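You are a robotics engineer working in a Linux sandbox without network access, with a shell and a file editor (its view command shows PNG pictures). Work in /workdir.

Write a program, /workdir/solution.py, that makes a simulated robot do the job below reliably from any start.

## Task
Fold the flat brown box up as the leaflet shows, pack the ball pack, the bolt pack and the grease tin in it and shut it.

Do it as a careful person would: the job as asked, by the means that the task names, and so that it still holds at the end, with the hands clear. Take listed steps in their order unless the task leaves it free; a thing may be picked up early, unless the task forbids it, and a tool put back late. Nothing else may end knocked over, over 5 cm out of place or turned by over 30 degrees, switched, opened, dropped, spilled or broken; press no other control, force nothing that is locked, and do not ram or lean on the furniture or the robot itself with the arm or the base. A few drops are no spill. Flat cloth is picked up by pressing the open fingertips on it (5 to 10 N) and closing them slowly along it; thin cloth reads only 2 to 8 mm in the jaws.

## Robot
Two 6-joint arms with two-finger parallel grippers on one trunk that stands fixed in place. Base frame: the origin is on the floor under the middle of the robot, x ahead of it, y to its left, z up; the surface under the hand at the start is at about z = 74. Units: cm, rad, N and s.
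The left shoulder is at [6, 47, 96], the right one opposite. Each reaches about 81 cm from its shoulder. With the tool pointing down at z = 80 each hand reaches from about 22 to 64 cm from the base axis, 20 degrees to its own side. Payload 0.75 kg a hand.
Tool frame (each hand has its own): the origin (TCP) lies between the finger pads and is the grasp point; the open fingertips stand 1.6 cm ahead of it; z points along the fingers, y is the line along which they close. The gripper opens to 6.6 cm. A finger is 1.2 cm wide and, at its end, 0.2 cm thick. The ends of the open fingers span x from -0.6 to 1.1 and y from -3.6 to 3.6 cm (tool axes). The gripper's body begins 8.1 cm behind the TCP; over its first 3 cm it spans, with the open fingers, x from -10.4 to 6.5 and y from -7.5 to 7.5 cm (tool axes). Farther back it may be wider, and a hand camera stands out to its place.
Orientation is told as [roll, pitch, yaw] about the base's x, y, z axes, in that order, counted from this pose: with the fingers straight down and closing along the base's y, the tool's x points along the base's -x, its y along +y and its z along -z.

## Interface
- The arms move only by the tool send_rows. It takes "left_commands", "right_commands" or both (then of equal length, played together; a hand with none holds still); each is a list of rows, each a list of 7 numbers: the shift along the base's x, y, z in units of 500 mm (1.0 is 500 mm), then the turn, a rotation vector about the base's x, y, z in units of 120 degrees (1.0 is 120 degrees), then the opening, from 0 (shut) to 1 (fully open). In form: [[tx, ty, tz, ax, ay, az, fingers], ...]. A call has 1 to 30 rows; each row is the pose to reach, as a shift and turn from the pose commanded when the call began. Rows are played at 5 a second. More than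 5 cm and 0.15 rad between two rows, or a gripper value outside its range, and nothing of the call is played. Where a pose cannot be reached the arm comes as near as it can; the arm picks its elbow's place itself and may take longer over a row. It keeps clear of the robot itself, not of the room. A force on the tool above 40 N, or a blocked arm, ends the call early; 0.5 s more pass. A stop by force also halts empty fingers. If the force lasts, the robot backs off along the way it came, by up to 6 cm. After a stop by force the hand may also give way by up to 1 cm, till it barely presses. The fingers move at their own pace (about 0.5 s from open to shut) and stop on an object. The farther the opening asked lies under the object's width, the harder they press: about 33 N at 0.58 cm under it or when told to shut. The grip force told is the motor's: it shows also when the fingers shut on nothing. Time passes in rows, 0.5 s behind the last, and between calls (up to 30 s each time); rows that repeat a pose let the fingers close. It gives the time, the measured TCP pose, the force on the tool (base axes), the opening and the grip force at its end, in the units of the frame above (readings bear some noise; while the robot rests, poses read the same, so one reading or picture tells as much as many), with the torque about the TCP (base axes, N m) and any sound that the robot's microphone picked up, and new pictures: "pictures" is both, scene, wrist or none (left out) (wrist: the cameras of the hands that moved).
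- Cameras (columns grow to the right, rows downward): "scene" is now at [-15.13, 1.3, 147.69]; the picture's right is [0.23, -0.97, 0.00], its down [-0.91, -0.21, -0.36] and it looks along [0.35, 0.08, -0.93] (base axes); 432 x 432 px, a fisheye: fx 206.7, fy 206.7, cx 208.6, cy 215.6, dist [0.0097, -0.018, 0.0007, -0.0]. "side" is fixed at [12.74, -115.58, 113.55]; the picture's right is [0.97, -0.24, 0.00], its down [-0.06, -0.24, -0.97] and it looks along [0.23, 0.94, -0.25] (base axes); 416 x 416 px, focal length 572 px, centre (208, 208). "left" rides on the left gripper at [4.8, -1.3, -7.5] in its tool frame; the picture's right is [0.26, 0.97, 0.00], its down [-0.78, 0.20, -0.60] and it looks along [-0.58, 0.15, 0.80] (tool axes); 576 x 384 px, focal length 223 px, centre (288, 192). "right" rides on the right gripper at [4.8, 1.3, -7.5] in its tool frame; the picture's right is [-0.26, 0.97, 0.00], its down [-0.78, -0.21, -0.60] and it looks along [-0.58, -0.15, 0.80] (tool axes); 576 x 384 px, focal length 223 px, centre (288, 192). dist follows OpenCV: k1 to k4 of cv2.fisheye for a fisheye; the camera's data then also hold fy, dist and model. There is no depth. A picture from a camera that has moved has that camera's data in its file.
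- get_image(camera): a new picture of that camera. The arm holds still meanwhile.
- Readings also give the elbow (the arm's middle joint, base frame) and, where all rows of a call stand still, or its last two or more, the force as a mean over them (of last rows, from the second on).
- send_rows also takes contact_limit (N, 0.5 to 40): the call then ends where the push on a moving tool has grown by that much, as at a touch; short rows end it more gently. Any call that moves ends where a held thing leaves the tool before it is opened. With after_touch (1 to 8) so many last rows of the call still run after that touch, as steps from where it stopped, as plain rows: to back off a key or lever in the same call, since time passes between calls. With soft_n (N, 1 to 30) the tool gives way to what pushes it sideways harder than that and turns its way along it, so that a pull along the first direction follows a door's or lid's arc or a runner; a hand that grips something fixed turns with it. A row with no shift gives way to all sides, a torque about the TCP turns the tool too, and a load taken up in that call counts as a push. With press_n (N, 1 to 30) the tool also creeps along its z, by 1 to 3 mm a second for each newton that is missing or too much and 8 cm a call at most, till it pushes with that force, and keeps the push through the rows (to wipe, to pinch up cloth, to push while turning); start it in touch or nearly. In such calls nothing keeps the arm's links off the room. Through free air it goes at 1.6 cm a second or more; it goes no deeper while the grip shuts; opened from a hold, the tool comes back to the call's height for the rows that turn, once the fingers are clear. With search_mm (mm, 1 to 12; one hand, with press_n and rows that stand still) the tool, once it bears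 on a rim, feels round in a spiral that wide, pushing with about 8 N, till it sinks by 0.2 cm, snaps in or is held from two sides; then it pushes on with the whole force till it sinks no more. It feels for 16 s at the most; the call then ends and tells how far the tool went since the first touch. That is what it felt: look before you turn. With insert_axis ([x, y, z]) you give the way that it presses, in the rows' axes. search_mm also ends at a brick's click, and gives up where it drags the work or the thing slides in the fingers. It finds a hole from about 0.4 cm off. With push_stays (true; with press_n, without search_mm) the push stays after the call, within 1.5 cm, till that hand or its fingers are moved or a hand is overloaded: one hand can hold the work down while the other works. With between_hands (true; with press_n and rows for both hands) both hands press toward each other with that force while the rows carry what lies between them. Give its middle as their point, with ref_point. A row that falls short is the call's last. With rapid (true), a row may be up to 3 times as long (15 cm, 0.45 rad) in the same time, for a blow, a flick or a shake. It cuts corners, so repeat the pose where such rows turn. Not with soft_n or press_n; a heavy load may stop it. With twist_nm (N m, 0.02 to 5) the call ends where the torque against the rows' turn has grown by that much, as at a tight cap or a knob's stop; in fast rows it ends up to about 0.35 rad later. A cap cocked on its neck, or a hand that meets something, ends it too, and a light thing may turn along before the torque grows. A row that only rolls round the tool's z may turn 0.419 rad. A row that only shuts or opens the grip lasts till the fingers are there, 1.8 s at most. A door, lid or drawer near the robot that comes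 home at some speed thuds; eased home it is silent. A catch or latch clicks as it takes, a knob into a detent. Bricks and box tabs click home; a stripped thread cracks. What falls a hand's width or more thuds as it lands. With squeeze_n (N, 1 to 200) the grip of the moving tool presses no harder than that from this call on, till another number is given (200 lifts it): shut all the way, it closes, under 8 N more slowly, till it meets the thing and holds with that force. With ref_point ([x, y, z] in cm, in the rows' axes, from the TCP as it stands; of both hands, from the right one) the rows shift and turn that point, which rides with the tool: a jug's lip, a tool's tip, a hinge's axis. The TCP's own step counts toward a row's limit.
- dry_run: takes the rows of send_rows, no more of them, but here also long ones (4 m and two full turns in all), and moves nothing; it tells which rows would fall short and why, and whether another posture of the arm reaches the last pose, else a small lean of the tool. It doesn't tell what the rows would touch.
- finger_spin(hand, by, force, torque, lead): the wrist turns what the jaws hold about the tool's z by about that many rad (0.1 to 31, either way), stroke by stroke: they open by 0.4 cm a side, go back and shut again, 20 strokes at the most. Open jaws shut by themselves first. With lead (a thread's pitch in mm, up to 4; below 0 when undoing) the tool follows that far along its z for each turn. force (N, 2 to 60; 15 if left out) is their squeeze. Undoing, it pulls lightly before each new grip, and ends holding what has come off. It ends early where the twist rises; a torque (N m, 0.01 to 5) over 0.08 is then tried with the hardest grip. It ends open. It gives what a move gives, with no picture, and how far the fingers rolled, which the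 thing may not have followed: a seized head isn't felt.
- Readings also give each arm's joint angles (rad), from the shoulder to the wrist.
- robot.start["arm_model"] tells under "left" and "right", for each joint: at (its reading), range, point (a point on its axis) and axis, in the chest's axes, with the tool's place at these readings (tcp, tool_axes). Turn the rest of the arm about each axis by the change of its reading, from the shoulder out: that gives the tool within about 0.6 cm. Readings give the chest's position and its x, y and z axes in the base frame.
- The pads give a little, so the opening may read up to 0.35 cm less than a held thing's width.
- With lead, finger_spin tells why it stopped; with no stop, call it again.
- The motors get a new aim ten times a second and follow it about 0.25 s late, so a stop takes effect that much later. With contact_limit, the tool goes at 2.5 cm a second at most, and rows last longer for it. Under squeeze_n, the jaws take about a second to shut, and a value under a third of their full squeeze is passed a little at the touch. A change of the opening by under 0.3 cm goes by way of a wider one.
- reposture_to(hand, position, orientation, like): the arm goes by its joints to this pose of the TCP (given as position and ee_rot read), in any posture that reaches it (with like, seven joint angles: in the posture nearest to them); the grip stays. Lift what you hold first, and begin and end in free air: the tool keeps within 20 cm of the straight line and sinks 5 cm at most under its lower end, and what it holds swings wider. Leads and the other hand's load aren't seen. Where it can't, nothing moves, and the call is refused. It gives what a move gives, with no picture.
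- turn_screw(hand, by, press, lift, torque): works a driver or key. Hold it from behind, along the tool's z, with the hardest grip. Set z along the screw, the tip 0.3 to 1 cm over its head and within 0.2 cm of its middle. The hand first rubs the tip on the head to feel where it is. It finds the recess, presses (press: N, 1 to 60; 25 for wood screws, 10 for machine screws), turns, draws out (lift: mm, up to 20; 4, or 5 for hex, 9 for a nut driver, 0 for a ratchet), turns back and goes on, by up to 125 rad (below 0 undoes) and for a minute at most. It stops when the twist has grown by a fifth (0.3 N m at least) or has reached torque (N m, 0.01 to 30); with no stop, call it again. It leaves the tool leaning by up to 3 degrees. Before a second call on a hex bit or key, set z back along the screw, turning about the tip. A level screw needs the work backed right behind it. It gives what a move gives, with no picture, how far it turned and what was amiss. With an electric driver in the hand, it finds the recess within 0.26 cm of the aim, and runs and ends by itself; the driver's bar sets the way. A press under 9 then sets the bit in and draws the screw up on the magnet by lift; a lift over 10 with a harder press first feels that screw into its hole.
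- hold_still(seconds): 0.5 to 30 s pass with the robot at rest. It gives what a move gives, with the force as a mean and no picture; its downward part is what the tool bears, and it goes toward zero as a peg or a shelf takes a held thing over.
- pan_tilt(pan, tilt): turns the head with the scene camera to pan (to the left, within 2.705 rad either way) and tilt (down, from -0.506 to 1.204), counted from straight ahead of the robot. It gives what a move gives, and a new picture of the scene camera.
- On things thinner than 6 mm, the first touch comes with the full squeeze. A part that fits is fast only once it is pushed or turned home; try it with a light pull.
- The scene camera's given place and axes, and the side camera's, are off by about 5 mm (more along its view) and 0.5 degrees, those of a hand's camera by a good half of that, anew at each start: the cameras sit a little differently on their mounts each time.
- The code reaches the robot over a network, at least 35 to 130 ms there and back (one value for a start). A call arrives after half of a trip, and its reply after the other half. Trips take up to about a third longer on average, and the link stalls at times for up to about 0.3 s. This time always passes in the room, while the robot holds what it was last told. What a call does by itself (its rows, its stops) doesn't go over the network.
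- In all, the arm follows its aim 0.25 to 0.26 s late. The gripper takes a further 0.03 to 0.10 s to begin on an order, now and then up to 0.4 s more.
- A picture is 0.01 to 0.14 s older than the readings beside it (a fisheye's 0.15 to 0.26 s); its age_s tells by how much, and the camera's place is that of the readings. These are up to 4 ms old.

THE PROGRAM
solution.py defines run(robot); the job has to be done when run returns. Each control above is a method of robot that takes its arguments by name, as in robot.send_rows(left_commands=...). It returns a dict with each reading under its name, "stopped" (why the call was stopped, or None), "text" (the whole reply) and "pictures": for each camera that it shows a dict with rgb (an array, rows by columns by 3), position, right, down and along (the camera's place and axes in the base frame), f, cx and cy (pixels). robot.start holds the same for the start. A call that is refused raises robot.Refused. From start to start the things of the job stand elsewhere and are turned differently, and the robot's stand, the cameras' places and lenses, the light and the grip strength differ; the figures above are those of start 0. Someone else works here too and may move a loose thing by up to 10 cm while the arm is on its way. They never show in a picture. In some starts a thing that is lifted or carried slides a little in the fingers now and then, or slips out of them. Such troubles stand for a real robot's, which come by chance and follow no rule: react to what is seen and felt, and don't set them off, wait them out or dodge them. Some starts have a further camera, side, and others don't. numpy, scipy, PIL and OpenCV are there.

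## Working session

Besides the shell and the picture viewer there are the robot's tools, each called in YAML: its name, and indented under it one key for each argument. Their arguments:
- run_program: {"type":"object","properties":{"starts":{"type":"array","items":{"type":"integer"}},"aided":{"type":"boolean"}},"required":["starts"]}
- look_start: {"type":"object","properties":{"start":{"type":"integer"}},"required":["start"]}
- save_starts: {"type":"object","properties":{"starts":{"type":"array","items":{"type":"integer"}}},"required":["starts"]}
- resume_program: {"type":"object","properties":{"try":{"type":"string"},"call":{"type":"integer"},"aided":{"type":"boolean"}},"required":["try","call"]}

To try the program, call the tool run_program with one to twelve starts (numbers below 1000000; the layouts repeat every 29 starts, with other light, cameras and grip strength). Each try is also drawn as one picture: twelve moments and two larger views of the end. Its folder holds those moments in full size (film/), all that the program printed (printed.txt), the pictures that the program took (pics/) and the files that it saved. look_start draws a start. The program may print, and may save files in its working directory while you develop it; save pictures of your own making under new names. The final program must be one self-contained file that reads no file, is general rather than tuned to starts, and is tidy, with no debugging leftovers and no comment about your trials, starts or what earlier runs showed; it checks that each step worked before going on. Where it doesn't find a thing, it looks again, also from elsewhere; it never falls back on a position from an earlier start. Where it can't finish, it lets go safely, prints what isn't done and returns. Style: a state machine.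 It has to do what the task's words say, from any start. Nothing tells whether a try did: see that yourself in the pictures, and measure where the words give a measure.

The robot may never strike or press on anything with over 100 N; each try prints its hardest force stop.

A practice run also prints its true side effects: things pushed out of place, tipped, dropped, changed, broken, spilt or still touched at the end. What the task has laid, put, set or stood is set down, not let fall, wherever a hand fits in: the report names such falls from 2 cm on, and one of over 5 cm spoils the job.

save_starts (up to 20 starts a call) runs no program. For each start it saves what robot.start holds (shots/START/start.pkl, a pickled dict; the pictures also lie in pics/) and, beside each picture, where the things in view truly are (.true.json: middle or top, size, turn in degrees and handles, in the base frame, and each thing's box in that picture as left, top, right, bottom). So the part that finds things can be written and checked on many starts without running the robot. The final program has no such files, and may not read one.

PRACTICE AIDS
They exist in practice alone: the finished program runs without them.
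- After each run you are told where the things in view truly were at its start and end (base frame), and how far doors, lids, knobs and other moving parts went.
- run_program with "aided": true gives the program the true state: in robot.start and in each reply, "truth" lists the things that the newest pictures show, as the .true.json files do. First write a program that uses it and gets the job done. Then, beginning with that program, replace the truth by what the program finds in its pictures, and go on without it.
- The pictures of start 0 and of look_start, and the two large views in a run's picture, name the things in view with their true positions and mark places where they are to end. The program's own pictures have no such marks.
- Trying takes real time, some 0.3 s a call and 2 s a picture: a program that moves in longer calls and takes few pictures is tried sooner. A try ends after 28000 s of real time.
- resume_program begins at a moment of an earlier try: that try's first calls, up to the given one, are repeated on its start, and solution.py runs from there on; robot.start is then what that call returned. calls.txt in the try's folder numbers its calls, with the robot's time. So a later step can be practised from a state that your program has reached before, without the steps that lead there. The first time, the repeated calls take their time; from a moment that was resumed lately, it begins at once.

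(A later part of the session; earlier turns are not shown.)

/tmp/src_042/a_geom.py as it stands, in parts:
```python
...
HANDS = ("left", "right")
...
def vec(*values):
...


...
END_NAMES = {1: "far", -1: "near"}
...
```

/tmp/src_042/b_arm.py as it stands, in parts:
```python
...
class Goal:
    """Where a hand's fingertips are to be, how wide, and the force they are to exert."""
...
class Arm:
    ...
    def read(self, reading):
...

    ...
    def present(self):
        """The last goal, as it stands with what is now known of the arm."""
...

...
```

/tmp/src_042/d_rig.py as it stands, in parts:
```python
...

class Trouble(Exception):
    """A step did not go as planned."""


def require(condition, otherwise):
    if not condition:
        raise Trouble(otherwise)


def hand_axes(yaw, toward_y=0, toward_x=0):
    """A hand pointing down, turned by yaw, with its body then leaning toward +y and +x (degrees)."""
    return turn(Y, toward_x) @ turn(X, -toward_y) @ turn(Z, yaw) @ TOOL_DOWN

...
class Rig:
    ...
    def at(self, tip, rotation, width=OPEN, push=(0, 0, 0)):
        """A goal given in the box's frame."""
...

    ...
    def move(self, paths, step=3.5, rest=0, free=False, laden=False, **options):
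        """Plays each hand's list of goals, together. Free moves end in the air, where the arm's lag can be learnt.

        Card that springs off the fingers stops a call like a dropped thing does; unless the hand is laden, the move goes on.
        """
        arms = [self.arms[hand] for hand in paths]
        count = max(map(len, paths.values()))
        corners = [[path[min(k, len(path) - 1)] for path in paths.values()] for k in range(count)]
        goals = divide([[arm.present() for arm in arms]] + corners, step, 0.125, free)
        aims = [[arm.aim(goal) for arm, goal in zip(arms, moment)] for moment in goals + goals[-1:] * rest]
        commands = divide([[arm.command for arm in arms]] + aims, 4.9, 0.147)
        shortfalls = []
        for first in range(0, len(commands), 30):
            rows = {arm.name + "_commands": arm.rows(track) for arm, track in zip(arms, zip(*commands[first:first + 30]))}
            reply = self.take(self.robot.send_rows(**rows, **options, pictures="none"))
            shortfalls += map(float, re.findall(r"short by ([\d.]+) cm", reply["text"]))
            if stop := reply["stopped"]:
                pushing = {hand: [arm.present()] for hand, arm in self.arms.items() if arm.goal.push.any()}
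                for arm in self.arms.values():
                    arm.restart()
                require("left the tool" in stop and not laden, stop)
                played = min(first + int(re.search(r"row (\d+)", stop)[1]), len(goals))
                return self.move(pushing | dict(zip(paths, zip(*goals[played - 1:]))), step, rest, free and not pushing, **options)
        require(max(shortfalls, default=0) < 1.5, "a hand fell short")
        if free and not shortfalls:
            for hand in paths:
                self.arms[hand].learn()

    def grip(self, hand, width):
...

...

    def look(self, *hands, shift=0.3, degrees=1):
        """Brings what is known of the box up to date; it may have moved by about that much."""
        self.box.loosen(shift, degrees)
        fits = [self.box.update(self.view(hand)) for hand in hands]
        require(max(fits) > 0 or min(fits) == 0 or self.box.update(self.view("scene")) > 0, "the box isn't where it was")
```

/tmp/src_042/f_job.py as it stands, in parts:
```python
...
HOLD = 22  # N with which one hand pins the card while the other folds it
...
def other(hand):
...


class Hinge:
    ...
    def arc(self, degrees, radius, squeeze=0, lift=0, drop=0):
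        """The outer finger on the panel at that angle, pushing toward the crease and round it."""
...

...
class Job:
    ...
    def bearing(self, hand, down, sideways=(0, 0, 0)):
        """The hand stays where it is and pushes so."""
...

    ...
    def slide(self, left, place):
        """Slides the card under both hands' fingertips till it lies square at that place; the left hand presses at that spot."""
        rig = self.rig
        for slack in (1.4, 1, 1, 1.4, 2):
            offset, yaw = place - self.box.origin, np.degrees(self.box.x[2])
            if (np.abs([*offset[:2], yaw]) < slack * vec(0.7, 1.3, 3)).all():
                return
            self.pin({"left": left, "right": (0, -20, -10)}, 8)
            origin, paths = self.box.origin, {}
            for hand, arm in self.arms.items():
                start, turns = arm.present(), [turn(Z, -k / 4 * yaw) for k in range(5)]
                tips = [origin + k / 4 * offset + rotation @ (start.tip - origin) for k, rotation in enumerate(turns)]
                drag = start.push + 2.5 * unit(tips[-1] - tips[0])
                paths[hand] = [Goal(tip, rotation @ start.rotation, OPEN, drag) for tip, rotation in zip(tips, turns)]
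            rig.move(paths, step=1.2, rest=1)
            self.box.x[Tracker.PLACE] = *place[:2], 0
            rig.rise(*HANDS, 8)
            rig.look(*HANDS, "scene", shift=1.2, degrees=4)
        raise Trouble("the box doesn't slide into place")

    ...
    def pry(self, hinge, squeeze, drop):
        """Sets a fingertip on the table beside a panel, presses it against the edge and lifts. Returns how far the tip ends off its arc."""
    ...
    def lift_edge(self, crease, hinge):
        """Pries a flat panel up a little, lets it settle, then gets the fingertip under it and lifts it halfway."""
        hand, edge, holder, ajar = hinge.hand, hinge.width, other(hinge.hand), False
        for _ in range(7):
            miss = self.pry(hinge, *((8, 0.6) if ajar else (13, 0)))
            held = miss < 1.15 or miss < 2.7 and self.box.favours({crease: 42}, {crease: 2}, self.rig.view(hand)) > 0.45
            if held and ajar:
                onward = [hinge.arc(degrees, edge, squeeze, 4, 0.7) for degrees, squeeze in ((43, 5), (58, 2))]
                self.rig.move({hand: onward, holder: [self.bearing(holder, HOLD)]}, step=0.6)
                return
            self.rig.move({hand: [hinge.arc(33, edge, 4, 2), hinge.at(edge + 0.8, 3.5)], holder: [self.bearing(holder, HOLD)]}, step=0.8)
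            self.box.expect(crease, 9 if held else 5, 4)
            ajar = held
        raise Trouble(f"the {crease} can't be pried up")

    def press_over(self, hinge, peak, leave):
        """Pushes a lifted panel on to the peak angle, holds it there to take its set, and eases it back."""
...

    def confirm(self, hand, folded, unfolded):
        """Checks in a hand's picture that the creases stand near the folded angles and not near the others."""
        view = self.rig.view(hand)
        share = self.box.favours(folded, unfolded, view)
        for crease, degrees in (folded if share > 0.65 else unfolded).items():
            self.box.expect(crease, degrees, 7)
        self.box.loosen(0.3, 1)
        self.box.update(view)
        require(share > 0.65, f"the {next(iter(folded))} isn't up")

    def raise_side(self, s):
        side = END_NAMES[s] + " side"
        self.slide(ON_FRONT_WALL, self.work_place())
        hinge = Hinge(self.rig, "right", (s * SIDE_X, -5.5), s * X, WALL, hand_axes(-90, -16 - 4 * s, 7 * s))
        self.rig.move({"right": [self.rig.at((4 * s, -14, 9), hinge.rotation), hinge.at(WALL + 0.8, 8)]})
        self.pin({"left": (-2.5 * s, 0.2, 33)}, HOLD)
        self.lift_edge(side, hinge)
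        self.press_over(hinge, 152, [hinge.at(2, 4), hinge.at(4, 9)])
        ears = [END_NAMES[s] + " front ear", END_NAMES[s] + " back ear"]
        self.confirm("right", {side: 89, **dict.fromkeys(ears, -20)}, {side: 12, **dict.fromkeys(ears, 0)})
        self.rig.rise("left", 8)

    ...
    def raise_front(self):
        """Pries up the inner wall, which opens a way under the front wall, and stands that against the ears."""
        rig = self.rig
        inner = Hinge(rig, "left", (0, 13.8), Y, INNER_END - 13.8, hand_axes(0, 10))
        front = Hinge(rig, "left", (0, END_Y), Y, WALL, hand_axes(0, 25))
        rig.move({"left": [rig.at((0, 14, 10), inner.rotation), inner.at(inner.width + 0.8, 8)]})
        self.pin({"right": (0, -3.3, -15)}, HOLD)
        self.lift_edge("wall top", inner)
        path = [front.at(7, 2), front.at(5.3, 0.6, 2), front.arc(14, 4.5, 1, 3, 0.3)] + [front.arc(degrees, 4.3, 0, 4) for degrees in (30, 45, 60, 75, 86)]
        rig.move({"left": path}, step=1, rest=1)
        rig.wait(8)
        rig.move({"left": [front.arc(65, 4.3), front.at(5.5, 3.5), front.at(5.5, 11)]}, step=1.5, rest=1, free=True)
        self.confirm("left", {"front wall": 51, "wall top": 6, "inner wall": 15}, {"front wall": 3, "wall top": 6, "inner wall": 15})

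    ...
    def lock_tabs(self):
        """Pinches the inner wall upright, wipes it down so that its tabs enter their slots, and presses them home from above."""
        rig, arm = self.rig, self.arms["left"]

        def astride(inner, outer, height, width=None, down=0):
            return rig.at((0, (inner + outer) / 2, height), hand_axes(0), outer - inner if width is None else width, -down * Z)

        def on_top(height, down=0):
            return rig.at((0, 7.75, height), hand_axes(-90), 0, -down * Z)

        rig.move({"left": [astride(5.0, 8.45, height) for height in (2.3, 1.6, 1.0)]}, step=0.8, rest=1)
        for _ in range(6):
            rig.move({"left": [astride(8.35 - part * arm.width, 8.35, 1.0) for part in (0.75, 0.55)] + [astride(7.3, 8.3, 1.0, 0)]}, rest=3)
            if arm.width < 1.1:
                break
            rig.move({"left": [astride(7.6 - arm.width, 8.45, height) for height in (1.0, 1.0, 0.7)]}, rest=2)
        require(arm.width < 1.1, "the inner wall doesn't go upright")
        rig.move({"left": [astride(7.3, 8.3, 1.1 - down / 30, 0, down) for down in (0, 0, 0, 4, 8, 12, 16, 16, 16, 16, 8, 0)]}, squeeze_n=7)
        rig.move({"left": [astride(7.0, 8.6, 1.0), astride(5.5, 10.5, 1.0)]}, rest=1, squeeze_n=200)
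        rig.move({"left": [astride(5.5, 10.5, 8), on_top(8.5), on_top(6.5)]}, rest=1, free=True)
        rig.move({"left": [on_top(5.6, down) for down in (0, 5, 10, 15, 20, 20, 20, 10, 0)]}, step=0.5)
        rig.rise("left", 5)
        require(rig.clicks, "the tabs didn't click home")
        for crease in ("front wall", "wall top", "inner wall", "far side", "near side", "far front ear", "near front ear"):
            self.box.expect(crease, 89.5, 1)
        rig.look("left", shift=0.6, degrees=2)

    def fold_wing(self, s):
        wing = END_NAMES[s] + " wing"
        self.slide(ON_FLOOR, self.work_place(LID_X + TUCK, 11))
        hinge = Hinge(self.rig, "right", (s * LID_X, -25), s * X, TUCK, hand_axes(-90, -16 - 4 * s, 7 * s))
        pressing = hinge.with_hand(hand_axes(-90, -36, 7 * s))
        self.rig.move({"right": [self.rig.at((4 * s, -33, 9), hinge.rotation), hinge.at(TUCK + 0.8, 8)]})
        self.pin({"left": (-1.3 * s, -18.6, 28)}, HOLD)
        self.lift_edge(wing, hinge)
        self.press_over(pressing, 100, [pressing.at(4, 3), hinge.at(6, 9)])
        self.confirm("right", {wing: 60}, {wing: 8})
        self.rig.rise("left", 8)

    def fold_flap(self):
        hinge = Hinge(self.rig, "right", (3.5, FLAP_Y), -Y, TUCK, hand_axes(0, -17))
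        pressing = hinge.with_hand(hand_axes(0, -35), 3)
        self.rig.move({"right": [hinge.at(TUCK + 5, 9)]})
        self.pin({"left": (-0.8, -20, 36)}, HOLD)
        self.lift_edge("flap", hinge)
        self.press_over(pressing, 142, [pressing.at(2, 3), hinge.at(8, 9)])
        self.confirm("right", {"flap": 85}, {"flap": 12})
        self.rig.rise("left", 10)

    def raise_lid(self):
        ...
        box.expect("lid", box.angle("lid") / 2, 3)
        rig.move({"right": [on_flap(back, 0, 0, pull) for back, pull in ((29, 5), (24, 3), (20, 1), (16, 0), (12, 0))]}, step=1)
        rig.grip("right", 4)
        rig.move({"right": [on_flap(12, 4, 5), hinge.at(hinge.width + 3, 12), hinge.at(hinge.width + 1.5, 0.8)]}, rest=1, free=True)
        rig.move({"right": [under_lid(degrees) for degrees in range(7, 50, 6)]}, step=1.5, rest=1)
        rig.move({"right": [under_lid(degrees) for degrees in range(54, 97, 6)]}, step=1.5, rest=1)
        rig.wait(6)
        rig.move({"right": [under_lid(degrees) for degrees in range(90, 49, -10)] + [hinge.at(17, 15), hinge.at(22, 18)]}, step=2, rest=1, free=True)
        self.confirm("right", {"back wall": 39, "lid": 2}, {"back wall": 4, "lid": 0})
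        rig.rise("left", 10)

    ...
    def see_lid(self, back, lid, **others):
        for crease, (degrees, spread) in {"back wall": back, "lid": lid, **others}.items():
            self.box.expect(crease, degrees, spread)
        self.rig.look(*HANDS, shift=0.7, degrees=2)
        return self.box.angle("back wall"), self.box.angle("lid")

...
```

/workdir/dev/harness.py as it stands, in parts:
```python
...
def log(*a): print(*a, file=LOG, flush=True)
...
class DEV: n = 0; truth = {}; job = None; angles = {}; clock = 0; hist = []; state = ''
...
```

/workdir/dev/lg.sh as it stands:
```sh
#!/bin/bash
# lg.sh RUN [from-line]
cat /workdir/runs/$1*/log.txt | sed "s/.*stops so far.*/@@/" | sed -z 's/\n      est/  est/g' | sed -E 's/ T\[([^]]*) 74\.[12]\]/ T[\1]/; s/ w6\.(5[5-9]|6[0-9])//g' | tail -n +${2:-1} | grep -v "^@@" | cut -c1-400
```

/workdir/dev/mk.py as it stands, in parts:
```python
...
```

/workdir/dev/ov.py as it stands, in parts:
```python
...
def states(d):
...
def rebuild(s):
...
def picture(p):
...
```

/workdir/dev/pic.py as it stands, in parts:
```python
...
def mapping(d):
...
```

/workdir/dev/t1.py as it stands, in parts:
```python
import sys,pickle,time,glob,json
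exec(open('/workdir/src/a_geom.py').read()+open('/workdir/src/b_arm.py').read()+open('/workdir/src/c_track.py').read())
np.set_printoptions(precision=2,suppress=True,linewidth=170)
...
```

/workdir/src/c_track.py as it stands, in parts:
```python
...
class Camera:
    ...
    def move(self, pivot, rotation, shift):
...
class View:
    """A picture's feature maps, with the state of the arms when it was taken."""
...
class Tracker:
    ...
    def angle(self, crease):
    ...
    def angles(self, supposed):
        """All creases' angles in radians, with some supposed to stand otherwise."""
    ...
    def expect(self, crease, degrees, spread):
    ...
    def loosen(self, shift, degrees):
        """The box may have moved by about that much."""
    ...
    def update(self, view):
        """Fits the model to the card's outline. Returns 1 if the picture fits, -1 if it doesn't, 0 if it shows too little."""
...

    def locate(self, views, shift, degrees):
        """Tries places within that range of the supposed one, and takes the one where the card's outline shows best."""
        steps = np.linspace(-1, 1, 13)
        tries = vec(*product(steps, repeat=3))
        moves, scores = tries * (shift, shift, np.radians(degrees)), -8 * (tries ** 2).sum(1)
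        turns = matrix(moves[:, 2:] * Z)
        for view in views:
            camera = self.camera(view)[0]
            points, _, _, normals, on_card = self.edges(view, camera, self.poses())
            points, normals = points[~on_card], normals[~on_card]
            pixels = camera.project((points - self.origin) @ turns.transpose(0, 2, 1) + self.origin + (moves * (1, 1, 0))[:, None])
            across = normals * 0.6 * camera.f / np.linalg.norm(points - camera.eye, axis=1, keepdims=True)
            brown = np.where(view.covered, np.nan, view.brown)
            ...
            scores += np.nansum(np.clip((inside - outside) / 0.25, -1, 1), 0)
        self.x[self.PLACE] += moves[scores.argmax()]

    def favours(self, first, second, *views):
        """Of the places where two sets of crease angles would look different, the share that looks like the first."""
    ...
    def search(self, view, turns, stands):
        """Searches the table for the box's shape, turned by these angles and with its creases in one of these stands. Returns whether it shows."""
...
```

```bash
cd /workdir && f(){ dev/lg.sh $1 1 | sed -E "s/ est\[.*//" | awk "/== $2/{f=1} /== $3/{f=0} f" | cut -c1-170 | head -${4:-60}; }; f 042_start11 "clear the way" "XXX" 40;  f 042_start5 "pack the bolt" "pack the grease" | grep -v "see\|peek"
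```

```text
== clear the way 9 t=13
10 t=16 |l [1.44 33.74 20.98] d[0.05 0.02 -0.02] e0.3 F[1 -1 -2] w0.00
11 item ball pack [57.9 28.2] -74.0 [57.8 27.9 75.0] -75.0
11 item bolt pack [31.5 25.2] 46.0 [31.5 25.0 75.0] 45.0
11 item grease tin [45.0 22.5] 0.0 [44.9 22.2 75.0] 44.0
12 t=23 |l [-9.37 31.92 4.61] d[-0.03 -0.11 0.11] e0.4 F[1 -2 2]
13 item bolt pack [31.3 25.0] 46.0 [31.5 25.0 75.0] 45.0
14 t=25 |l [-9.63 31.95 0.57] d[-0.06 0.10 -0.03] e0.2 F[1 0 2]
15 t=26 |l [-9.64 31.98 0.55] d[-0.08 0.14 -0.05] e0.5 F[-0 1 4] w3.30
16 t=32 |l [-9.78 39.38 3.96] d[-0.08 0.08 -0.14] e0.5 F[2 -2 -3] w3.30
17 t=33 |l [-9.72 39.37 0.58] d[-0.03 0.07 -0.02] e0.1 F[1 -0 3] w3.30
18 t=35 |l [-9.98 39.48 0.49] d[-0.29 0.18 -0.11] e0.6 F[1 1 2] w4.71
19 t=36 |l [-9.66 39.28 5.94] d[0.03 -0.02 -0.16] e0.4 F[-1 1 -4] w4.71
20 t=39 |l [3.78 27.93 4.80] d[-0.02 -0.01 0.30] e0.4 F[0 0 2]
21 item grease tin [44.9 22.4] 0.0 [44.9 22.2 75.0] 44.0
22 t=41 |l [3.73 27.90 0.61] d[0.04 0.05 0.01] e0.3 F[2 0 3]
23 t=42 |l [3.74 27.88 0.59] d[0.05 0.03 -0.01] e0.4 F[1 1 4] w5.16
24 t=45 |l [4.51 35.57 3.94] d[0.13 0.15 -0.16] e0.4 F[6 -4 -2] w5.16
25 t=46 |l [4.93 35.04 1.99] d[0.55 -0.38 1.39] e1.5 F[-3 4 26] w4.95
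26 t=48 |l [4.16 35.39 0.40] d[-0.22 -0.03 -0.20] e0.4 F[2 2 2]
27 t=50 |l [4.26 35.24 6.07] d[-0.12 -0.18 -0.03] e0.3 F[-1 0 -4]
28 t=52 |l [1.41 33.78 20.98] d[0.02 0.06 -0.02] e0.4 F[-0 1 -3] w0.01
29 item ball pack [57.8 28.2] -74.0 [57.8 27.9 75.0] -75.0
30 t=54 |l [-0.17 20.65 20.94] d[-0.21 -0.14 -0.06] e0.4 F[-5 5 -3] w0.01
32 t=59 |l [-10.90 29.00 21.11] d[0.27 0.00 0.11] e0.4 F[5 -4 0] w0.01
33 item bolt pack [30.6 32.7] -90.0 [30.5 32.5 75.0] 89.0
34 t=61 |l [2.70 27.64 20.86] d[-0.06 0.09 -0.14] e0.6 F[-5 4 -2] w0.01
36 t=65 |l [-3.85 42.28 21.08] d[-0.10 -0.02 0.08] e0.2 F[4 -3 0] w0.01
38 t=68 |l [9.62 34.98 20.85] d[0.07 0.10 -0.15] e0.7 F[-7 4 -2] w0.01
40 t=71 |l [-7.16 11.42 21.01] d[-0.20 -0.05 0.01] e0.5 F[-4 6 -1] w0.01
== TROUBLE clear the way 41 the grease tin doesn't show
42 t=73 |l [-7.13 11.31 21.07] d[0.03 -0.11 0.06] e0.3 F[-2 6 -0] w2.00
43 t=74 |l [-6.93 12.10 24.97] d[0.15 -0.07 0.06] e0.6 F[-0 1 -4] w2.00
44 t=76 |l [-8.49 16.27 24.94] d[0.16 -0.09 0.03] e0.7 F[3 -6 1] w2.00
45 t=77 |r [4.85 -12.15 7.31] d[-0.03 -0.28 -0.46] e0.9 F[-1 -0 1]
46 t=79 |r [4.98 -12.57 11.52] d[0.08 0.03 -0.16] e0.2 F[1 0 -3]
47 t=80 |r [2.68 -16.36 15.94] d[0.18 0.02 -0.06] e0.3 F[7 2 -1]
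48 t=85 |l [-4.43 36.35 22.06] d[-0.05 0.02 0.06] e0.2 F[5 -4 0] w6.39 |r [-11.42 -31.26 22.06] d[-0.01 0.04 0.06] e0.3 F[5 2 1]
49 search -> 1.0
49 see scene 1
== pack the bolt pack 360 t=662
361 t=665 |l [5.09 22.24 21.31] d[0.05 -0.18 0.31] e0.2 F[1 -0 -3] w0.01
362 item bolt pack [53.1 27.2] -90.0 [53.2 26.4 75.0] -90.0
365 t=669 |l [15.96 21.32 4.40] d[-0.16 0.18 -0.10] e0.2 F[-0 1 3]
366 item bolt pack [51.0 22.5] -90.0 [50.4 20.2 75.0] -90.0
367 t=671 |l [13.82 16.30 4.37] d[-0.04 -0.21 -0.13] e0.5 F[1 -1 2]
368 item bolt pack [49.2 18.5] -90.0 [49.3 17.7 75.0] -90.0
369 t=673 |l [11.76 12.42 4.55] d[-0.17 -0.16 0.05] e0.3 F[1 -2 2]
370 item bolt pack [49.2 18.4] -90.0 [49.3 17.7 75.0] -90.0
371 t=675 |l [11.94 12.43 0.55] d[0.02 -0.05 -0.05] e0.1 F[-0 -1 2]
372 t=677 |l [11.92 12.46 0.46] d[-0.00 -0.02 -0.14] e0.2 F[0 -0 4] w3.30
373 t=680 |l [3.16 3.00 7.74] d[0.06 0.30 -0.16] e0.4 F[-5 7 0] w3.30
374 t=682 |l [3.19 2.71 0.81] d[0.09 0.01 -0.07] e0.2 F[2 -4 10] w3.30
375 t=685 |l [3.18 2.76 0.87] d[0.08 0.06 -0.01] e0.2 F[-4 3 0] w4.69
376 t=687 |l [3.30 2.68 9.94] d[0.20 -0.02 -0.24] e0.3 F[1 -1 -3] w4.69
377 item bolt pack [40.9 8.3] -90.0 [40.8 7.7 75.3] -88.0
```

```bash
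cd /workdir && ls -d runs/04[3-9]*; for d in runs/04[3-9]*start11; do echo $d; ls $d/pics | tr '\n' ' '; grep -a "grease\|^2[0-9] " $d/log.txt | cut -c1-260; done; grep -a -i "slip\|slid\|fell\|drop" runs/042_start11/printed.txt | head; ls runs/042_start11
```

```text
runs/043_start11
runs/044_start11
runs/045_start5
runs/046_start2
runs/047_start2
runs/048_start6
runs/049_start2
runs/043_start11
030_left.json 030_left.png 032_left.json 032_left.png 035_left.json 035_left.png 037_left.json 037_left.png 039_left.json 039_left.png 041_left.json 041_left.png 043_left.json 043_left.png 045_left.json 045_left.png 24 gripped [44.95 22.44 74.59] 5.16 {'name': 'grease tin', 'centre': [45.0, 22.2, 75.1], 'size': [5.4, 5.4, 2.1], 'yaw': -136.0, 'tilt': 0, 'foot_top_z': [74.0, 76.1]}
25 t=43 |l [3.54 28.02 1.50] d[-0.15 0.17 -0.27] e0.7 F[2 -1 -3] w5.18
26 lift [44.73 22.55 75.50] 5.18 {'name': 'grease tin', 'centre': [44.9, 22.2, 76.1], 'size': [5.4, 5.4, 2.1], 'yaw': -136.0, 'tilt': 0, 'foot_top_z': [75.1, 77.2]}
27 t=44 |l [3.68 27.87 2.74] d[-0.02 0.02 -0.19] e0.6 F[-0 1 -4] w5.18
28 lift [44.88 22.42 76.74] 5.18 {'name': 'grease tin', 'centre': [45.0, 22.1, 77.4], 'size': [5.4, 5.4, 2.1], 'yaw': -136.0, 'tilt': 0, 'foot_top_z': [76.3, 78.4]}
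29 t=45 |l [3.67 27.87 3.84] d[-0.02 0.02 -0.26] e0.6 F[0 0 -5] w5.18
30 lift [44.88 22.42 77.84] 5.18 {'name': 'grease tin', 'centre': [45.0, 22.1, 78.5], 'size': [5.4, 5.4, 2.1], 'yaw': -136.0, 'tilt': 0, 'foot_top_z': [77.5, 79.6]}
32 carry [45.01 24.60 78.03] 5.18 {'name': 'grease tin', 'centre': [45.1, 24.3, 78.7], 'size': [5.4, 5.4, 2.1], 'yaw': -136.0, 'tilt': 0, 'foot_top_z': [77.6, 79.8]}
34 carry [45.08 26.62 78.03] 5.18 {'name': 'grease tin', 'centre': [45.2, 26.3, 78.6], 'size': [5.4, 5.4, 2.1], 'yaw': -136.0, 'tilt': 0, 'foot_top_z': [77.6, 79.7]}
36 carry [45.03 28.65 77.96] 5.18 {'name': 'grease tin', 'centre': [45.2, 28.3, 78.6], 'size': [5.4, 5.4, 2.1], 'yaw': -136.0, 'tilt': 0, 'foot_top_z': [77.5, 79.6]}
38 carry [45.07 30.55 77.95] 5.13 {'name': 'grease tin', 'centre': [45.3, 30.2, 78.6], 'size': [5.4, 5.4, 2.1], 'yaw': -135.0, 'tilt': 4, 'foot_top_z': [77.3, 80.0]}
runs/044_start11
032_left.json 032_left.png 035_left.json 035_left.png 037_left.json 037_left.png 039_left.json 039_left.png 041_left.json 041_left.png 043_left.json 043_left.png 045_left.json 045_left.png 048_left.json 048_left.png 25 carried [44.92 30.16 77.94] 5.16 {'name': 'grease tin', 'centre': [45.7, 27.0, 75.0], 'size': [5.4, 5.4, 2.1], 'yaw': -124.0, 'tilt': 0, 'foot_top_z': [74.0, 76.1]}
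26 t=46 |l [4.32 35.67 2.92] d[-0.19 0.10 -0.51] e0.9 F[-1 0 2] w0.02
27 down [44.71 30.24 76.92] 0.02 {'name': 'grease tin', 'centre': [45.7, 27.0, 75.0], 'size': [5.4, 5.4, 2.1], 'yaw': -124.0, 'tilt': 0, 'foot_top_z': [74.0, 76.1]}
28 t=47 |l [4.42 35.61 2.48] d[-0.09 0.04 -0.45] e0.6 F[-0 0 2] w0.02
29 down [44.82 30.19 76.48] 0.02 {'name': 'grease tin', 'centre': [45.7, 27.0, 75.0], 'size': [5.4, 5.4, 2.1], 'yaw': -124.0, 'tilt': 0, 'foot_top_z': [74.0, 76.1]}
31 down [44.82 30.18 76.14] 0.02 {'name': 'grease tin', 'centre': [45.7, 27.0, 75.0], 'size': [5.4, 5.4, 2.1], 'yaw': -124.0, 'tilt': 0, 'foot_top_z': [74.0, 76.1]}
33 down [44.94 30.14 76.10] 0.02 {'name': 'grease tin', 'centre': [45.8, 27.0, 75.1], 'size': [5.4, 5.4, 2.1], 'yaw': -124.0, 'tilt': 0, 'foot_top_z': [74.0, 76.1]}
35 down [44.99 30.13 76.08] 0.02 {'name': 'grease tin', 'centre': [45.9, 26.9, 75.1], 'size': [5.4, 5.4, 2.1], 'yaw': -124.0, 'tilt': 1, 'foot_top_z': [74.0, 76.1]}
37 down [45.13 30.07 76.06] 0.02 {'name': 'grease tin', 'centre': [46.0, 26.9, 75.1], 'size': [5.4, 5.4, 2.1], 'yaw': -124.0, 'tilt': 1, 'foot_top_z': [74.0, 76.2]}
39 down [45.39 29.97 76.05] 0.02 {'name': 'grease tin', 'centre': [46.3, 26.7, 75.1], 'size': [5.4, 5.4, 2.1], 'yaw': -124.0, 'tilt': 1, 'foot_top_z': [73.9, 76.2]}
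calls.txt
film
film.png
log.txt
pics
printed.txt
solution.py
states.pkl
```

```bash
cd /workdir && cat > dev/loc2.py <<'E'
import sys,re,time
exec(open('/workdir/dev/ov.py').read().split("if __name__")[0])
exec(open('/workdir/dev/pic.py').read().split("if __name__")[0])
np.set_printoptions(precision=1,suppress=True)
for d in sorted(glob.glob(f'/workdir/runs/{sys.argv[1]}_*')):
    ST=states(d); M=mapping(d)
    if not M: continue
    L=open(d+'/log.txt').read().split('\n'); st=''; groups=[]
    for l in L:
        m=re.match(r'== (.*) (\d+) t=\d+$',l)
        if m: st=''.join(w[0] for w in m[1].split() if w!='the')
        if l.startswith('== TROUBLE') and st in('tiw','pls'): break
        m=re.match(r'(\d+) see (\w+) (-?\d) est\[(\S+) (\S+)\] (\S+) T\[(\S+) (\S+).*?\] (\S+)',l)
        if m:
            t=re.search(r' lid=(-?\d+)/(-?\d+)',l)
            n=int(m[1]); e=(n,m[2],int(m[3]),vec(*map(float,m.groups()[3:6])),vec(*map(float,m.groups()[6:9])),st,(int(t[1]),int(t[2])) if t else (0,0))
            if groups and groups[-1][-1][0]==n-1: groups[-1].append(e)
            else: groups.append([e])
    out=[]; k=0
    for g in groups:
        st=g[0][5]
        if not (st in('tlo','tiw','tif','pls') and len(g)>1): continue
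        arms,tr=rebuild(ST[g[0][0]-1]); T=g[-1][4]
        if st=='tiw': k+=1
        ex={'tlo':{'back wall':(tr.angle('back wall'),4),'lid':(tr.angle('lid'),4)},
            'tiw':{'back wall':(90,2),'lid':(tr.angle('lid'),4)} if k==1 else {'back wall':(89,2),'lid':(54,5),'far wing':(88,2),'near wing':(88,2)},
            'tif':{'back wall':(90,1),'lid':(66,3)},'pls':{'back wall':(89,3),'lid':(89,4),'flap':(88,2)}}[st]
        for c,a in ex.items(): tr.expect(c,*a)
        views=[View(c,picture(f'{d}/pics/{M[n]}.png'),arms) for n,c,*_ in g[:2]]
        tr.locate(views,4,15); tr.loosen(0.7,2.5); fits=[tr.update(v) for v in views]
        e=tr.x[:3]*vec(1,1,57.3)-T; e0=g[-1][3]-T
        if np.abs(e-e0).max()>0.25 or abs(tr.angle('lid')-g[-1][6][0])>1.5 or fits!=[x[2] for x in g[:2]]:
            out.append(f"{st}{k} new{e}{fits} lid{tr.angle('lid'):.0f} old{e0}{[x[2] for x in g]} lid{g[-1][6]}")
    print(d[-11:],*out,sep='\n   ')
E
time python3 dev/loc2.py "04[12]"
```

```text
/041_start0
   tlo0 new[-3.9  8.8  0.2][-1, -1] lid4 old[-0.5  0.   0.3][1, 1] lid(0, 0)
   tiw2 new[-0.3  0.1 -0.1][1, 1] lid49 old[-0.3  0.1 -0.4][1, 1] lid(49, 56)
/041_start1
/041_start3
   tlo0 new[-1.9  8.6 -6.1][-1, -1] lid3 old[ 0.  -0.3 -0.6][1, 1] lid(0, 0)
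   tiw2 new[ 0.2 -0.3  0.1][1, 1] lid54 old[ 0.  -0.6 -2.2][1, 1] lid(53, 53)
/041_start4
   tlo0 new[-3.1  8.9 -2.4][-1, -1] lid7 old[-0.4 -0.2  0.2][1, 1] lid(0, 0)
   tiw2 new[-0.3 -0.   0.2][1, 1] lid51 old[-0.3 -0.1 -0.1][1, 1] lid(51, 55)
/041_start6
   tlo0 new[-2.3  8.9 -4.2][-1, -1] lid2 old[-0.1  0.2  0.7][1, 1] lid(0, 0)
   tiw2 new[-2.2 -3.9 54.5][-1, -1] lid54 old[-6.2 -7.2 52. ][-1, -1, -1] lid(54, 22)
/041_start7
   tlo0 new[-0.8  5.6 -4.7][-1, -1] lid2 old[-0.8 -0.2  0.5][1, 1] lid(0, 0)
   tiw2 new[-0.6 -0.1  0.4][1, 1] lid50 old[-0.6 -0.3 -0.5][1, 1] lid(55, 54)
/041_start8
   tlo0 new[-1.6  8.8 -4.3][-1, -1] lid3 old[0.1 0.  0.8][1, 1] lid(0, 0)
/041_start9
   tlo0 new[-3.7 14.4 -7.8][-1, -1] lid3 old[-0.4  0.2 -0.3][1, 1] lid(0, 0)
   tiw1 new[ 0.3 -0.4 -0.1][1, 1] lid26 old[-0.1 -0.3 -0.3][1, 1] lid(26, 30)
   tiw2 new[-0.1 -0.4 -0. ][1, 1] lid54 old[-0.2  0.1 -0.2][1, 1] lid(57, 56)
/042_start1
   tiw2 new[-0.4  0.3  0.2][1, 1] lid51 old[-0.6  0.  -1.2][1, 0] lid(52, 54)
042_start10
042_start11
042_start12
   tif2 new[-0.7  0.1 -0.5][1, 1] lid67 old[-0.4  0.1 -0.4][1, 1] lid(67, 68)
/042_start2
   tiw2 new[0.  0.4 0.5][1, 1] lid50 old[0.  0.4 0.2][1, 1] lid(50, 54)
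/042_start5
   tiw2 new[-6.2 -2.9 56.5][-1, -1] lid54 old[-6.2 -2.9 46.5][-1, -1, -1] lid(54, 29)
/042_start6
/042_start9
   tlo0 new[-0.5 -0.  -0.3][1, 1] lid2 old[-0.5  0.  -0.3][1, 1] lid(0, 0)
   tiw1 new[ 0.2 -0.5  0.1][1, 1] lid26 old[ 0.1 -0.5 -0.2][1, 1] lid(26, 28)
   tiw2 new[-0.1 -0.6  0.1][1, 1] lid53 old[-0.4 -0.4 -5.4][1, 0] lid(50, 54)
real	0m37.818s
user	0m51.762s
sys	0m1.498s
```

```bash
cd /workdir && python3 - <<'E'
def sub(p,a,b,n=1):
    s=open(p).read(); assert s.count(a)>=1,(p,a); assert n!=1 or s.count(a)==1,(p,a,s.count(a)); open(p,'w').write(s.replace(a,b))
C,D,F,G='src/c_track.py','src/d_rig.py','src/f_job.py','src/g_run.py'
sub(C,'''    def locate(self, views, shift, degrees):
        """Tries places within that range of the supposed one, and takes the one where the card's outline shows best."""
        steps = np.linspace(-1, 1, 13)
        tries = vec(*product(steps, repeat=3))
        moves, scores = tries * (shift, shift, np.radians(degrees)), -8 * (tries ** 2).sum(1)
''','''    def locate(self, views):
        """Tries places within 4 cm and 15 degrees of the supposed one, and takes that where the card's outline shows best."""
        tries = vec(*product(np.linspace(-1, 1, 13), repeat=3))
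        moves, scores = tries * (4, 4, np.radians(15)), -8 * (tries ** 2).sum(1)
''')
sub(C,'''        self.x[self.PLACE] += moves[scores.argmax()]
''','''        self.x[self.PLACE] += moves[scores.argmax()]
        self.loosen(0.7, 2.5)
''')
sub(D,'''class Trouble(Exception):
    """A step did not go as planned."""


def require(condition, otherwise):
    if not condition:
        raise Trouble(otherwise)
''','''class Trouble(Exception):
    """A step did not go as planned. It may name an earlier state to go back to."""

    def __init__(self, what, back_to=None):
        super().__init__(what)
        self.back_to = back_to


def require(condition, otherwise, back_to=None):
    if not condition:
        raise Trouble(otherwise, back_to)
''')
sub(D,'''        shortfalls = []
''','')
sub(D,'''            shortfalls += map(float, re.findall(r"short by ([\\d.]+) cm", reply["text"]))
            if stop := reply["stopped"]:
''','''            if stop := "a hand fell short" if "short by" in reply["text"] else reply["stopped"]:
''')
sub(D,'''        require(max(shortfalls, default=0) < 1.5, "a hand fell short")
        if free and not shortfalls:
''','''        if free:
''')
s=open(D).read(); i=s.index('    def look(self')
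open(D,'w').write(s[:i]+'''    def look(self, *cameras, moved=False):
        """Brings what is known of the box up to date, searching nearby if it may have moved or doesn't fit the pictures."""
        box, views = self.box, [self.view(camera) for camera in cameras]
        if moved:
            box.locate(views)
        box.loosen(0.3, 1)
        fits = [box.update(view) for view in views]
        if max(fits) < 1 and min(fits) < 0:
            views.insert(0, self.view("scene"))
            box.locate(views)
            require(max([box.update(view) for view in views]) > 0, "the box isn't where it was")
''')
sub(F,'rig.look(*HANDS, "scene", shift=1.2, degrees=4)','rig.look(*HANDS, "scene", moved=True)')
sub(F,'rig.look("left", shift=0.6, degrees=2)','rig.look("left", "scene", moved=True)')
sub(F,'self.rig.look(*HANDS, shift=0.7, degrees=2)','self.rig.look(*HANDS, moved=True)')
# pry / gauge
sub(F,'''        hand, edge, holder, ajar = hinge.hand, hinge.width, other(hinge.hand), False
        for _ in range(7):
            miss = self.pry(hinge, *((8, 0.6) if ajar else (13, 0)))
            held = miss < 1.15 or miss < 2.7 and self.box.favours({crease: 42}, {crease: 2}, self.rig.view(hand)) > 0.45
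            if held and ajar:
                onward = [hinge.arc(degrees, edge, squeeze, 4, 0.7) for degrees, squeeze in ((43, 5), (58, 2))]
                self.rig.move({hand: onward, holder: [self.bearing(holder, HOLD)]}, step=0.6)
                return
            self.rig.move({hand: [hinge.arc(33, edge, 4, 2), hinge.at(edge + 0.8, 3.5)], holder: [self.bearing(holder, HOLD)]}, step=0.8)
            self.box.expect(crease, 9 if held else 5, 4)
            ajar = held
''','''        rig, hand, edge, holder, ajar = self.rig, hinge.hand, hinge.width, other(hinge.hand), False
        for _ in range(7):
            standing = self.box.angle(crease) > 24
            miss = self.pry(hinge, *((8, 0.6) if ajar or standing else (13, 0)))
            held = standing or miss < 1.15 or miss < 2.7 and self.box.favours({crease: 42}, {crease: 2}, rig.view(hand)) > 0.45
            if standing or held and ajar:
                onward = [hinge.arc(degrees, edge, squeeze, 4, 0.7) for degrees, squeeze in ((43, 5), (58, 2))]
                rig.move({hand: onward, holder: [self.bearing(holder, HOLD)]}, step=0.6)
                return
            rig.move({hand: [hinge.arc(33, edge, 4, 2), hinge.at(edge + 0.8, 3.5)], holder: [self.bearing(holder, HOLD)]}, step=0.8)
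            if ajar := held:
                self.box.expect(crease, 9, 4)
            else:
                rig.move({hand: [hinge.at(edge + 1.5, 9)]}, rest=1, free=True)
                self.gauge(hand, {crease: 48})
''')
s=open(F).read(); i=s.index('    def confirm('); j=s.index('    def raise_side(')
open(F,'w').write(s[:i]+'''    def gauge(self, hand, folded):
        """Measures in a hand's picture how far some creases have come on their way to these angles."""
        view = self.rig.view(hand)
        best, *others = [{crease: part * degrees for crease, degrees in folded.items()} for part in (0.1, 0.4, 0.7, 1)]
        for stand in others:
            if self.box.favours(stand, best, view) > 0.5:
                best = stand
        for crease, degrees in best.items():
            self.box.expect(crease, degrees, 7)
        self.box.loosen(0.3, 1)
        self.box.update(view)

    def confirm(self, hand, crease, degrees, others=()):
        self.gauge(hand, {crease: degrees, **dict(others)})
        require(self.box.angle(crease) > degrees - 10, f"the {crease} isn't up")

'''+s[j:])
sub(F,'''        ears = [END_NAMES[s] + " front ear", END_NAMES[s] + " back ear"]
        self.confirm("right", {side: 89, **dict.fromkeys(ears, -20)}, {side: 12, **dict.fromkeys(ears, 0)})
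''','''        self.confirm("right", side, 89, {f"{END_NAMES[s]} {end} ear": -20 for end in ("front", "back")})
''')
sub(F,'''self.confirm("left", {"front wall": 51, "wall top": 6, "inner wall": 15}, {"front wall": 3, "wall top": 6, "inner wall": 15})''','''self.confirm("left", "front wall", 50, {"wall top": 6, "inner wall": 15})''')
sub(F,'''        self.press_over(pressing, 100, [pressing.at(4, 3), hinge.at(6, 9)])
        self.confirm("right", {wing: 60}, {wing: 8})
''','''        self.press_over(pressing, 115, [pressing.at(4, 3), hinge.at(6, 9)])
        self.confirm("right", wing, 68)
''')
sub(F,'self.confirm("right", {"flap": 85}, {"flap": 12})','self.confirm("right", "flap", 85)')
sub(F,'self.confirm("right", {"back wall": 39, "lid": 2}, {"back wall": 4, "lid": 0})','self.confirm("right", "back wall", 39, {"lid": 2})')
E
cat > dev/gauge.py <<'E'
import sys,re,time
exec(open('/workdir/dev/ov.py').read().split("if __name__")[0])
exec(open('/workdir/dev/pic.py').read().split("if __name__")[0])
SH={'far side':'FS','near side':'NS','front wall':'FW','far wing':'FWG','near wing':'NWG','flap':'flap','back wall':'BW'}
FO={'far side':{'far side':89,'far front ear':-20,'far back ear':-20},'near side':{'near side':89,'near front ear':-20,'near back ear':-20},'front wall':{'front wall':50,'wall top':6,'inner wall':15},'far wing':{'far wing':68},'near wing':{'near wing':68},'flap':{'flap':85},'back wall':{'back wall':39,'lid':2}}
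R={}
for d in sorted(glob.glob(f'/workdir/runs/{sys.argv[1]}_*')):
    ST=states(d); M=mapping(d)
    if not M: continue
    L=open(d+'/log.txt').read().split('\n')
    for k,l in enumerate(L):
        m=re.match(r"(\d+) favours \{'([a-z ]+)': (\d+)",l)
        if m and m[2] in SH and int(m[3]) in (89,51,60,85,39) and int(m[1]) in ST and ' see ' in L[k+1]:
            n=int(m[1]); cr=m[2]; c=L[k+1].split()[2]; arms,tr=rebuild(ST[n-1]); v=View(c,picture(f'{d}/pics/{M[n]}.png'),arms)
            t=re.search(rf' {SH[cr]}=(-?\d+)/(-?\d+)',L[k+1])
            best,*others=[{c:p*a for c,a in FO[cr].items()} for p in (.1,.4,.7,1)]
            for s in others:
                f=tr.favours(s,best,v)
                if f>0.5: best=s
            for c,a in best.items(): tr.expect(c,a,7)
            tr.loosen(.3,1); tr.update(v)
            R.setdefault(cr,[]).append(f'{t[2]}:{best[cr]:.0f}({f:.2f})>{tr.angle(cr):.0f}')
for k,v in R.items(): print(k,*v)
E
python3 dev/gauge.py "04[12]"
```

```text
far side 94:89(0.81)>92 93:89(0.76)>91 93:89(0.75)>91 93:89(0.78)>91 93:89(0.78)>91 93:89(0.74)>91 93:89(0.80)>90 93:89(0.79)>91 93:89(0.75)>91 93:89(0.77)>90 94:89(0.79)>91 93:89(0.79)>91 94:89(0.79)>90 59:89(0.82)>89 93:89(0.83)>90
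near side 91:89(0.92)>90 91:89(0.90)>89 91:89(0.94)>89 91:89(0.86)>89 91:89(0.91)>90 90:89(0.96)>89 92:89(0.73)>89 91:89(0.93)>89 90:89(0.98)>89 90:89(0.97)>89 91:89(0.91)>89 92:89(0.89)>89 91:89(0.87)>89 92:89(0.77)>88 91:89(0.90)>89
front wall 51:50(0.90)>50 51:50(0.98)>50 51:50(0.77)>50 48:50(0.75)>48 48:50(0.70)>49 51:50(0.97)>50 49:50(0.78)>49 50:50(0.78)>50 51:50(0.98)>50 51:50(0.97)>50 48:50(0.89)>48 51:50(0.98)>50 48:50(0.96)>47 49:50(0.74)>48
far wing 57:48(0.33)>56 58:48(0.44)>58 56:48(0.29)>55 55:48(0.32)>53 58:48(0.26)>57 58:48(0.28)>57 59:48(0.45)>58 54:48(0.23)>52 59:48(0.48)>58 57:48(0.32)>55 54:48(0.28)>52 57:48(0.27)>55 51:48(0.30)>48 58:48(0.28)>55
near wing 56:48(0.35)>54 54:48(0.31)>53 57:48(0.35)>55 58:48(0.39)>57 54:48(0.32)>53 58:48(0.37)>56 57:48(0.29)>55 56:48(0.41)>53 56:48(0.35)>55 56:48(0.37)>55 56:48(0.33)>55 56:48(0.43)>54 55:48(0.33)>54 56:48(0.45)>55
flap 87:85(0.97)>86 1:8(0.02)>6 86:85(0.97)>86 86:85(0.97)>86 86:85(0.92)>86 84:85(0.97)>85 86:85(0.97)>85 86:85(0.97)>85 86:85(0.97)>86 86:85(0.97)>86 86:85(0.97)>86 86:85(0.93)>86 85:85(0.97)>85 86:85(0.95)>86
back wall 40:39(0.99)>40 4:16(0.01)>11 5:16(0.00)>11 3:16(0.02)>9 5:16(0.00)>11 40:39(0.99)>41 41:39(0.97)>40 41:39(0.99)>40 41:39(0.99)>41 40:39(0.99)>41 41:39(0.94)>40 40:39(0.99)>41 41:39(0.94)>41 41:39(0.98)>41 41:39(0.95)>40 40:39(0.94)>39
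```

```bash
cd /workdir && cat > dev/e24.py <<'E'
def experiment(j):
    rig, arm = j.rig, j.arms['left']
    s = arm.present()
    try:
        rig.move({"left": [Goal(s.tip + 7.3 * Z, s.rotation, 0), Goal(s.tip + 7.3 * Z + 8 * Y, s.rotation, 0)]}, step=2, rest=1, free=True, laden=True)
    except Trouble as e: log('trouble', e)
    for k in range(4):
        rig.grip('left', 0); 
    rig.view('left'); log(DEV.truth['grease tin'])
    if arm.width > 2:
        for k in range(3):
            try: rig.move({"left": [Goal(s.tip + 7.3 * Z, s.rotation, 0), Goal(s.tip + 7.3 * Z + 8 * Y, s.rotation, 0)]}, step=2, rest=1, free=True, laden=True)
            except Trouble as e: log('trouble', e); break
        rig.view('left'); log(DEV.truth['grease tin'])
E
python3 dev/mk.py dev/e24.py 042_start11 23
```

```text
resume runs/042_start11 23
```

resume_program:
  try: "runs/042_start11"
  call: 23
  aided: true

```text
start 11: the program ran to its end; ended at 59 s after 10 calls; force stops 0; side effects: kit grease is still touched; picture: runs/051_start11/film.png
truly, at the start (base frame, cm): flat brown box middle [44.0, -6.0, 74.1], turned -174.0 degrees; ball pack middle [57.8, 27.9, 75.0], turned -75.0 degrees; flat brown box inside top [44.1, -6.2, 74.3], turned -174.0 degrees; bolt pack middle [31.5, 25.0, 75.0], turned -135.0 degrees; grease tin middle [44.9, 22.2, 75.0], turned -136.0 degrees; flat brown box right side middle [32.8, -7.2, 74.1], turned to -0.0 degrees (shut 90.0, open 0.0); flat brown box right front ear middle [31.7, 3.5, 74.1], turned to -0.0 degrees (shut 90.0, open 0.0); flat brown box right back ear middle [33.9, -17.9, 74.1], turned to 0.0 degrees (shut 90.0, open 0.0); flat brown box front wall middle [42.9, 4.8, 74.1], turned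 to -0.0 degrees (shut 90.0, open 0.0); flat brown box wall top middle [42.6, 7.7, 74.1], turned to -0.0 degrees (shut 90.0, open 0.0); flat brown box back wall middle [45.2, -16.8, 74.1], turned to -0.0 degrees (shut 90.0, open 0.0); flat brown box inner wall middle [42.3, 10.7, 74.1], turned to -0.0 degrees (shut 90.0, open 0.0); flat brown box left side middle [55.3, -4.8, 74.1], turned to -0.0 degrees (shut 90.0, open 0.0); flat brown box left front ear middle [54.1, 5.9, 74.1], turned to -0.0 degrees (shut 90.0, open 0.0); flat brown box right lid wing middle [36.1, -28.4, 74.1], turned to 0.0 degrees (shut 90.0, open 0.0); flat brown box left back ear middle [56.4, -15.5, 74.1], turned to 0.0 degrees (shut 90.0, open 0.0)
truly, at the end (base frame, cm): flat brown box middle [44.0, -6.0, 74.1], turned -174.0 degrees; ball pack middle [57.8, 27.9, 75.0], turned -75.0 degrees; flat brown box inside top [44.1, -6.2, 74.3], turned -174.0 degrees; bolt pack middle [30.5, 32.5, 75.0], turned 89.0 degrees; grease tin middle [45.1, 30.0, 82.6], turned -136.0 degrees; flat brown box back wall middle [45.2, -16.8, 74.1], turned to -0.0 degrees (shut 90.0, open 0.0); flat brown box left back ear middle [56.4, -15.5, 74.1], turned to 0.0 degrees (shut 90.0, open 0.0); flat brown box lid middle [46.3, -27.0, 74.1], turned to 0.0 degrees (shut 90.0, open 0.0); flat brown box left lid wing middle [56.5, -26.3, 74.1], turned to 0.0 degrees (shut 90.0, open 0.0); flat brown box left side middle [55.3, -4.8, 74.1], turned to -0.0 degrees (shut 90.0, open 0.0); flat brown box right back ear middle [33.9, -17.9, 74.1], turned to 0.0 degrees (shut 90.0, open 0.0); flat brown box right lid wing middle [36.1, -28.4, 74.1], turned to 0.0 degrees (shut 90.0, open 0.0); leaflet middle [69.9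, -12.4, 87.3], turned -89.0 degrees; flat brown box lid flap middle [47.3, -36.8, 74.1], turned to 0.0 degrees (shut 90.0, open 0.0); flat brown box inner wall middle [42.3, 10.7, 74.1], turned to -0.0 degrees (shut 90.0, open 0.0); flat brown box right side middle [32.8, -7.2, 74.1], turned to -0.0 degrees (shut 90.0, open 0.0)
truly, parts that move: flat brown box right side turns from 90 (shut) to 0 (open) degrees: -0 at the start, -0 to -0 on the way, -0 at the end; flat brown box right front ear turns from 90 (shut) to 0 (open) degrees: -0 at the start, -0 to -0 on the way, -0 at the end; flat brown box right back ear turns from 90 (shut) to 0 (open) degrees: 0 at the start, 0 to 0 on the way, 0 at the end; flat brown box front wall turns from 90 (shut) to 0 (open) degrees: -0 at the start, -0 to -0 on the way, -0 at the end; flat brown box wall top turns from 90 (shut) to 0 (open) degrees: -0 at the start, -0 to -0 on the way, -0 at the end; flat brown box back wall turns from 90 (shut) to 0 (open) degrees: -0 at the start, -0 to -0 on the way, -0 at the end; flat brown box inner wall turns from 90 (shut) to 0 (open) degrees: -0 at the start, -0 to -0 on the way, -0 at the end; flat brown box left side turns from 90 (shut) to 0 (open) degrees: -0 at the start, -0 to -0 on the way, -0 at the end
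```

```bash
cd /workdir && cat runs/051*/log.txt | cut -c1-250
```

```text
24 t=45 |l [4.68 35.96 7.72] d[0.16 0.15 -0.18] e0.4 F[5 -4 -3] w5.18
25 t=46 |l [4.67 35.97 7.73] d[-0.01 0.01 0.01] e0.0 F[5 -3 -2] w5.18
26 t=48 |l [4.66 35.98 7.73] d[-0.02 0.02 0.01] e0.0 F[4 -3 -3] w5.18
27 t=49 |l [4.66 35.99 7.74] d[-0.02 0.03 0.02] e0.0 F[4 -2 -2] w5.18
28 t=50 |l [4.65 35.99 7.75] d[-0.03 0.03 0.03] e0.0 F[3 -4 -1] w5.18
{'name': 'grease tin', 'centre': [45.2, 30.2, 82.4], 'size': [5.4, 5.4, 2.1], 'yaw': -136.0, 'tilt': 0, 'foot_top_z': [81.3, 83.4]}
30 t=53 |l [4.48 35.75 7.80] d[-0.04 -0.06 -0.10] e0.3 F[6 -4 -3] w5.18
31 t=56 |l [4.49 35.89 7.91] d[-0.03 0.08 0.01] e0.2 F[6 -3 -3] w5.18
32 t=59 |l [4.51 35.78 7.98] d[-0.01 -0.03 0.08] e0.2 F[5 -4 -2] w5.18
{'name': 'grease tin', 'centre': [45.1, 30.0, 82.6], 'size': [5.4, 5.4, 2.1], 'yaw': -136.0, 'tilt': 1, 'foot_top_z': [81.5, 83.7]}
END 33 t=59 est[44.1 -5.7] 5.9 T[44.0 -6.0 74.1] 6
```

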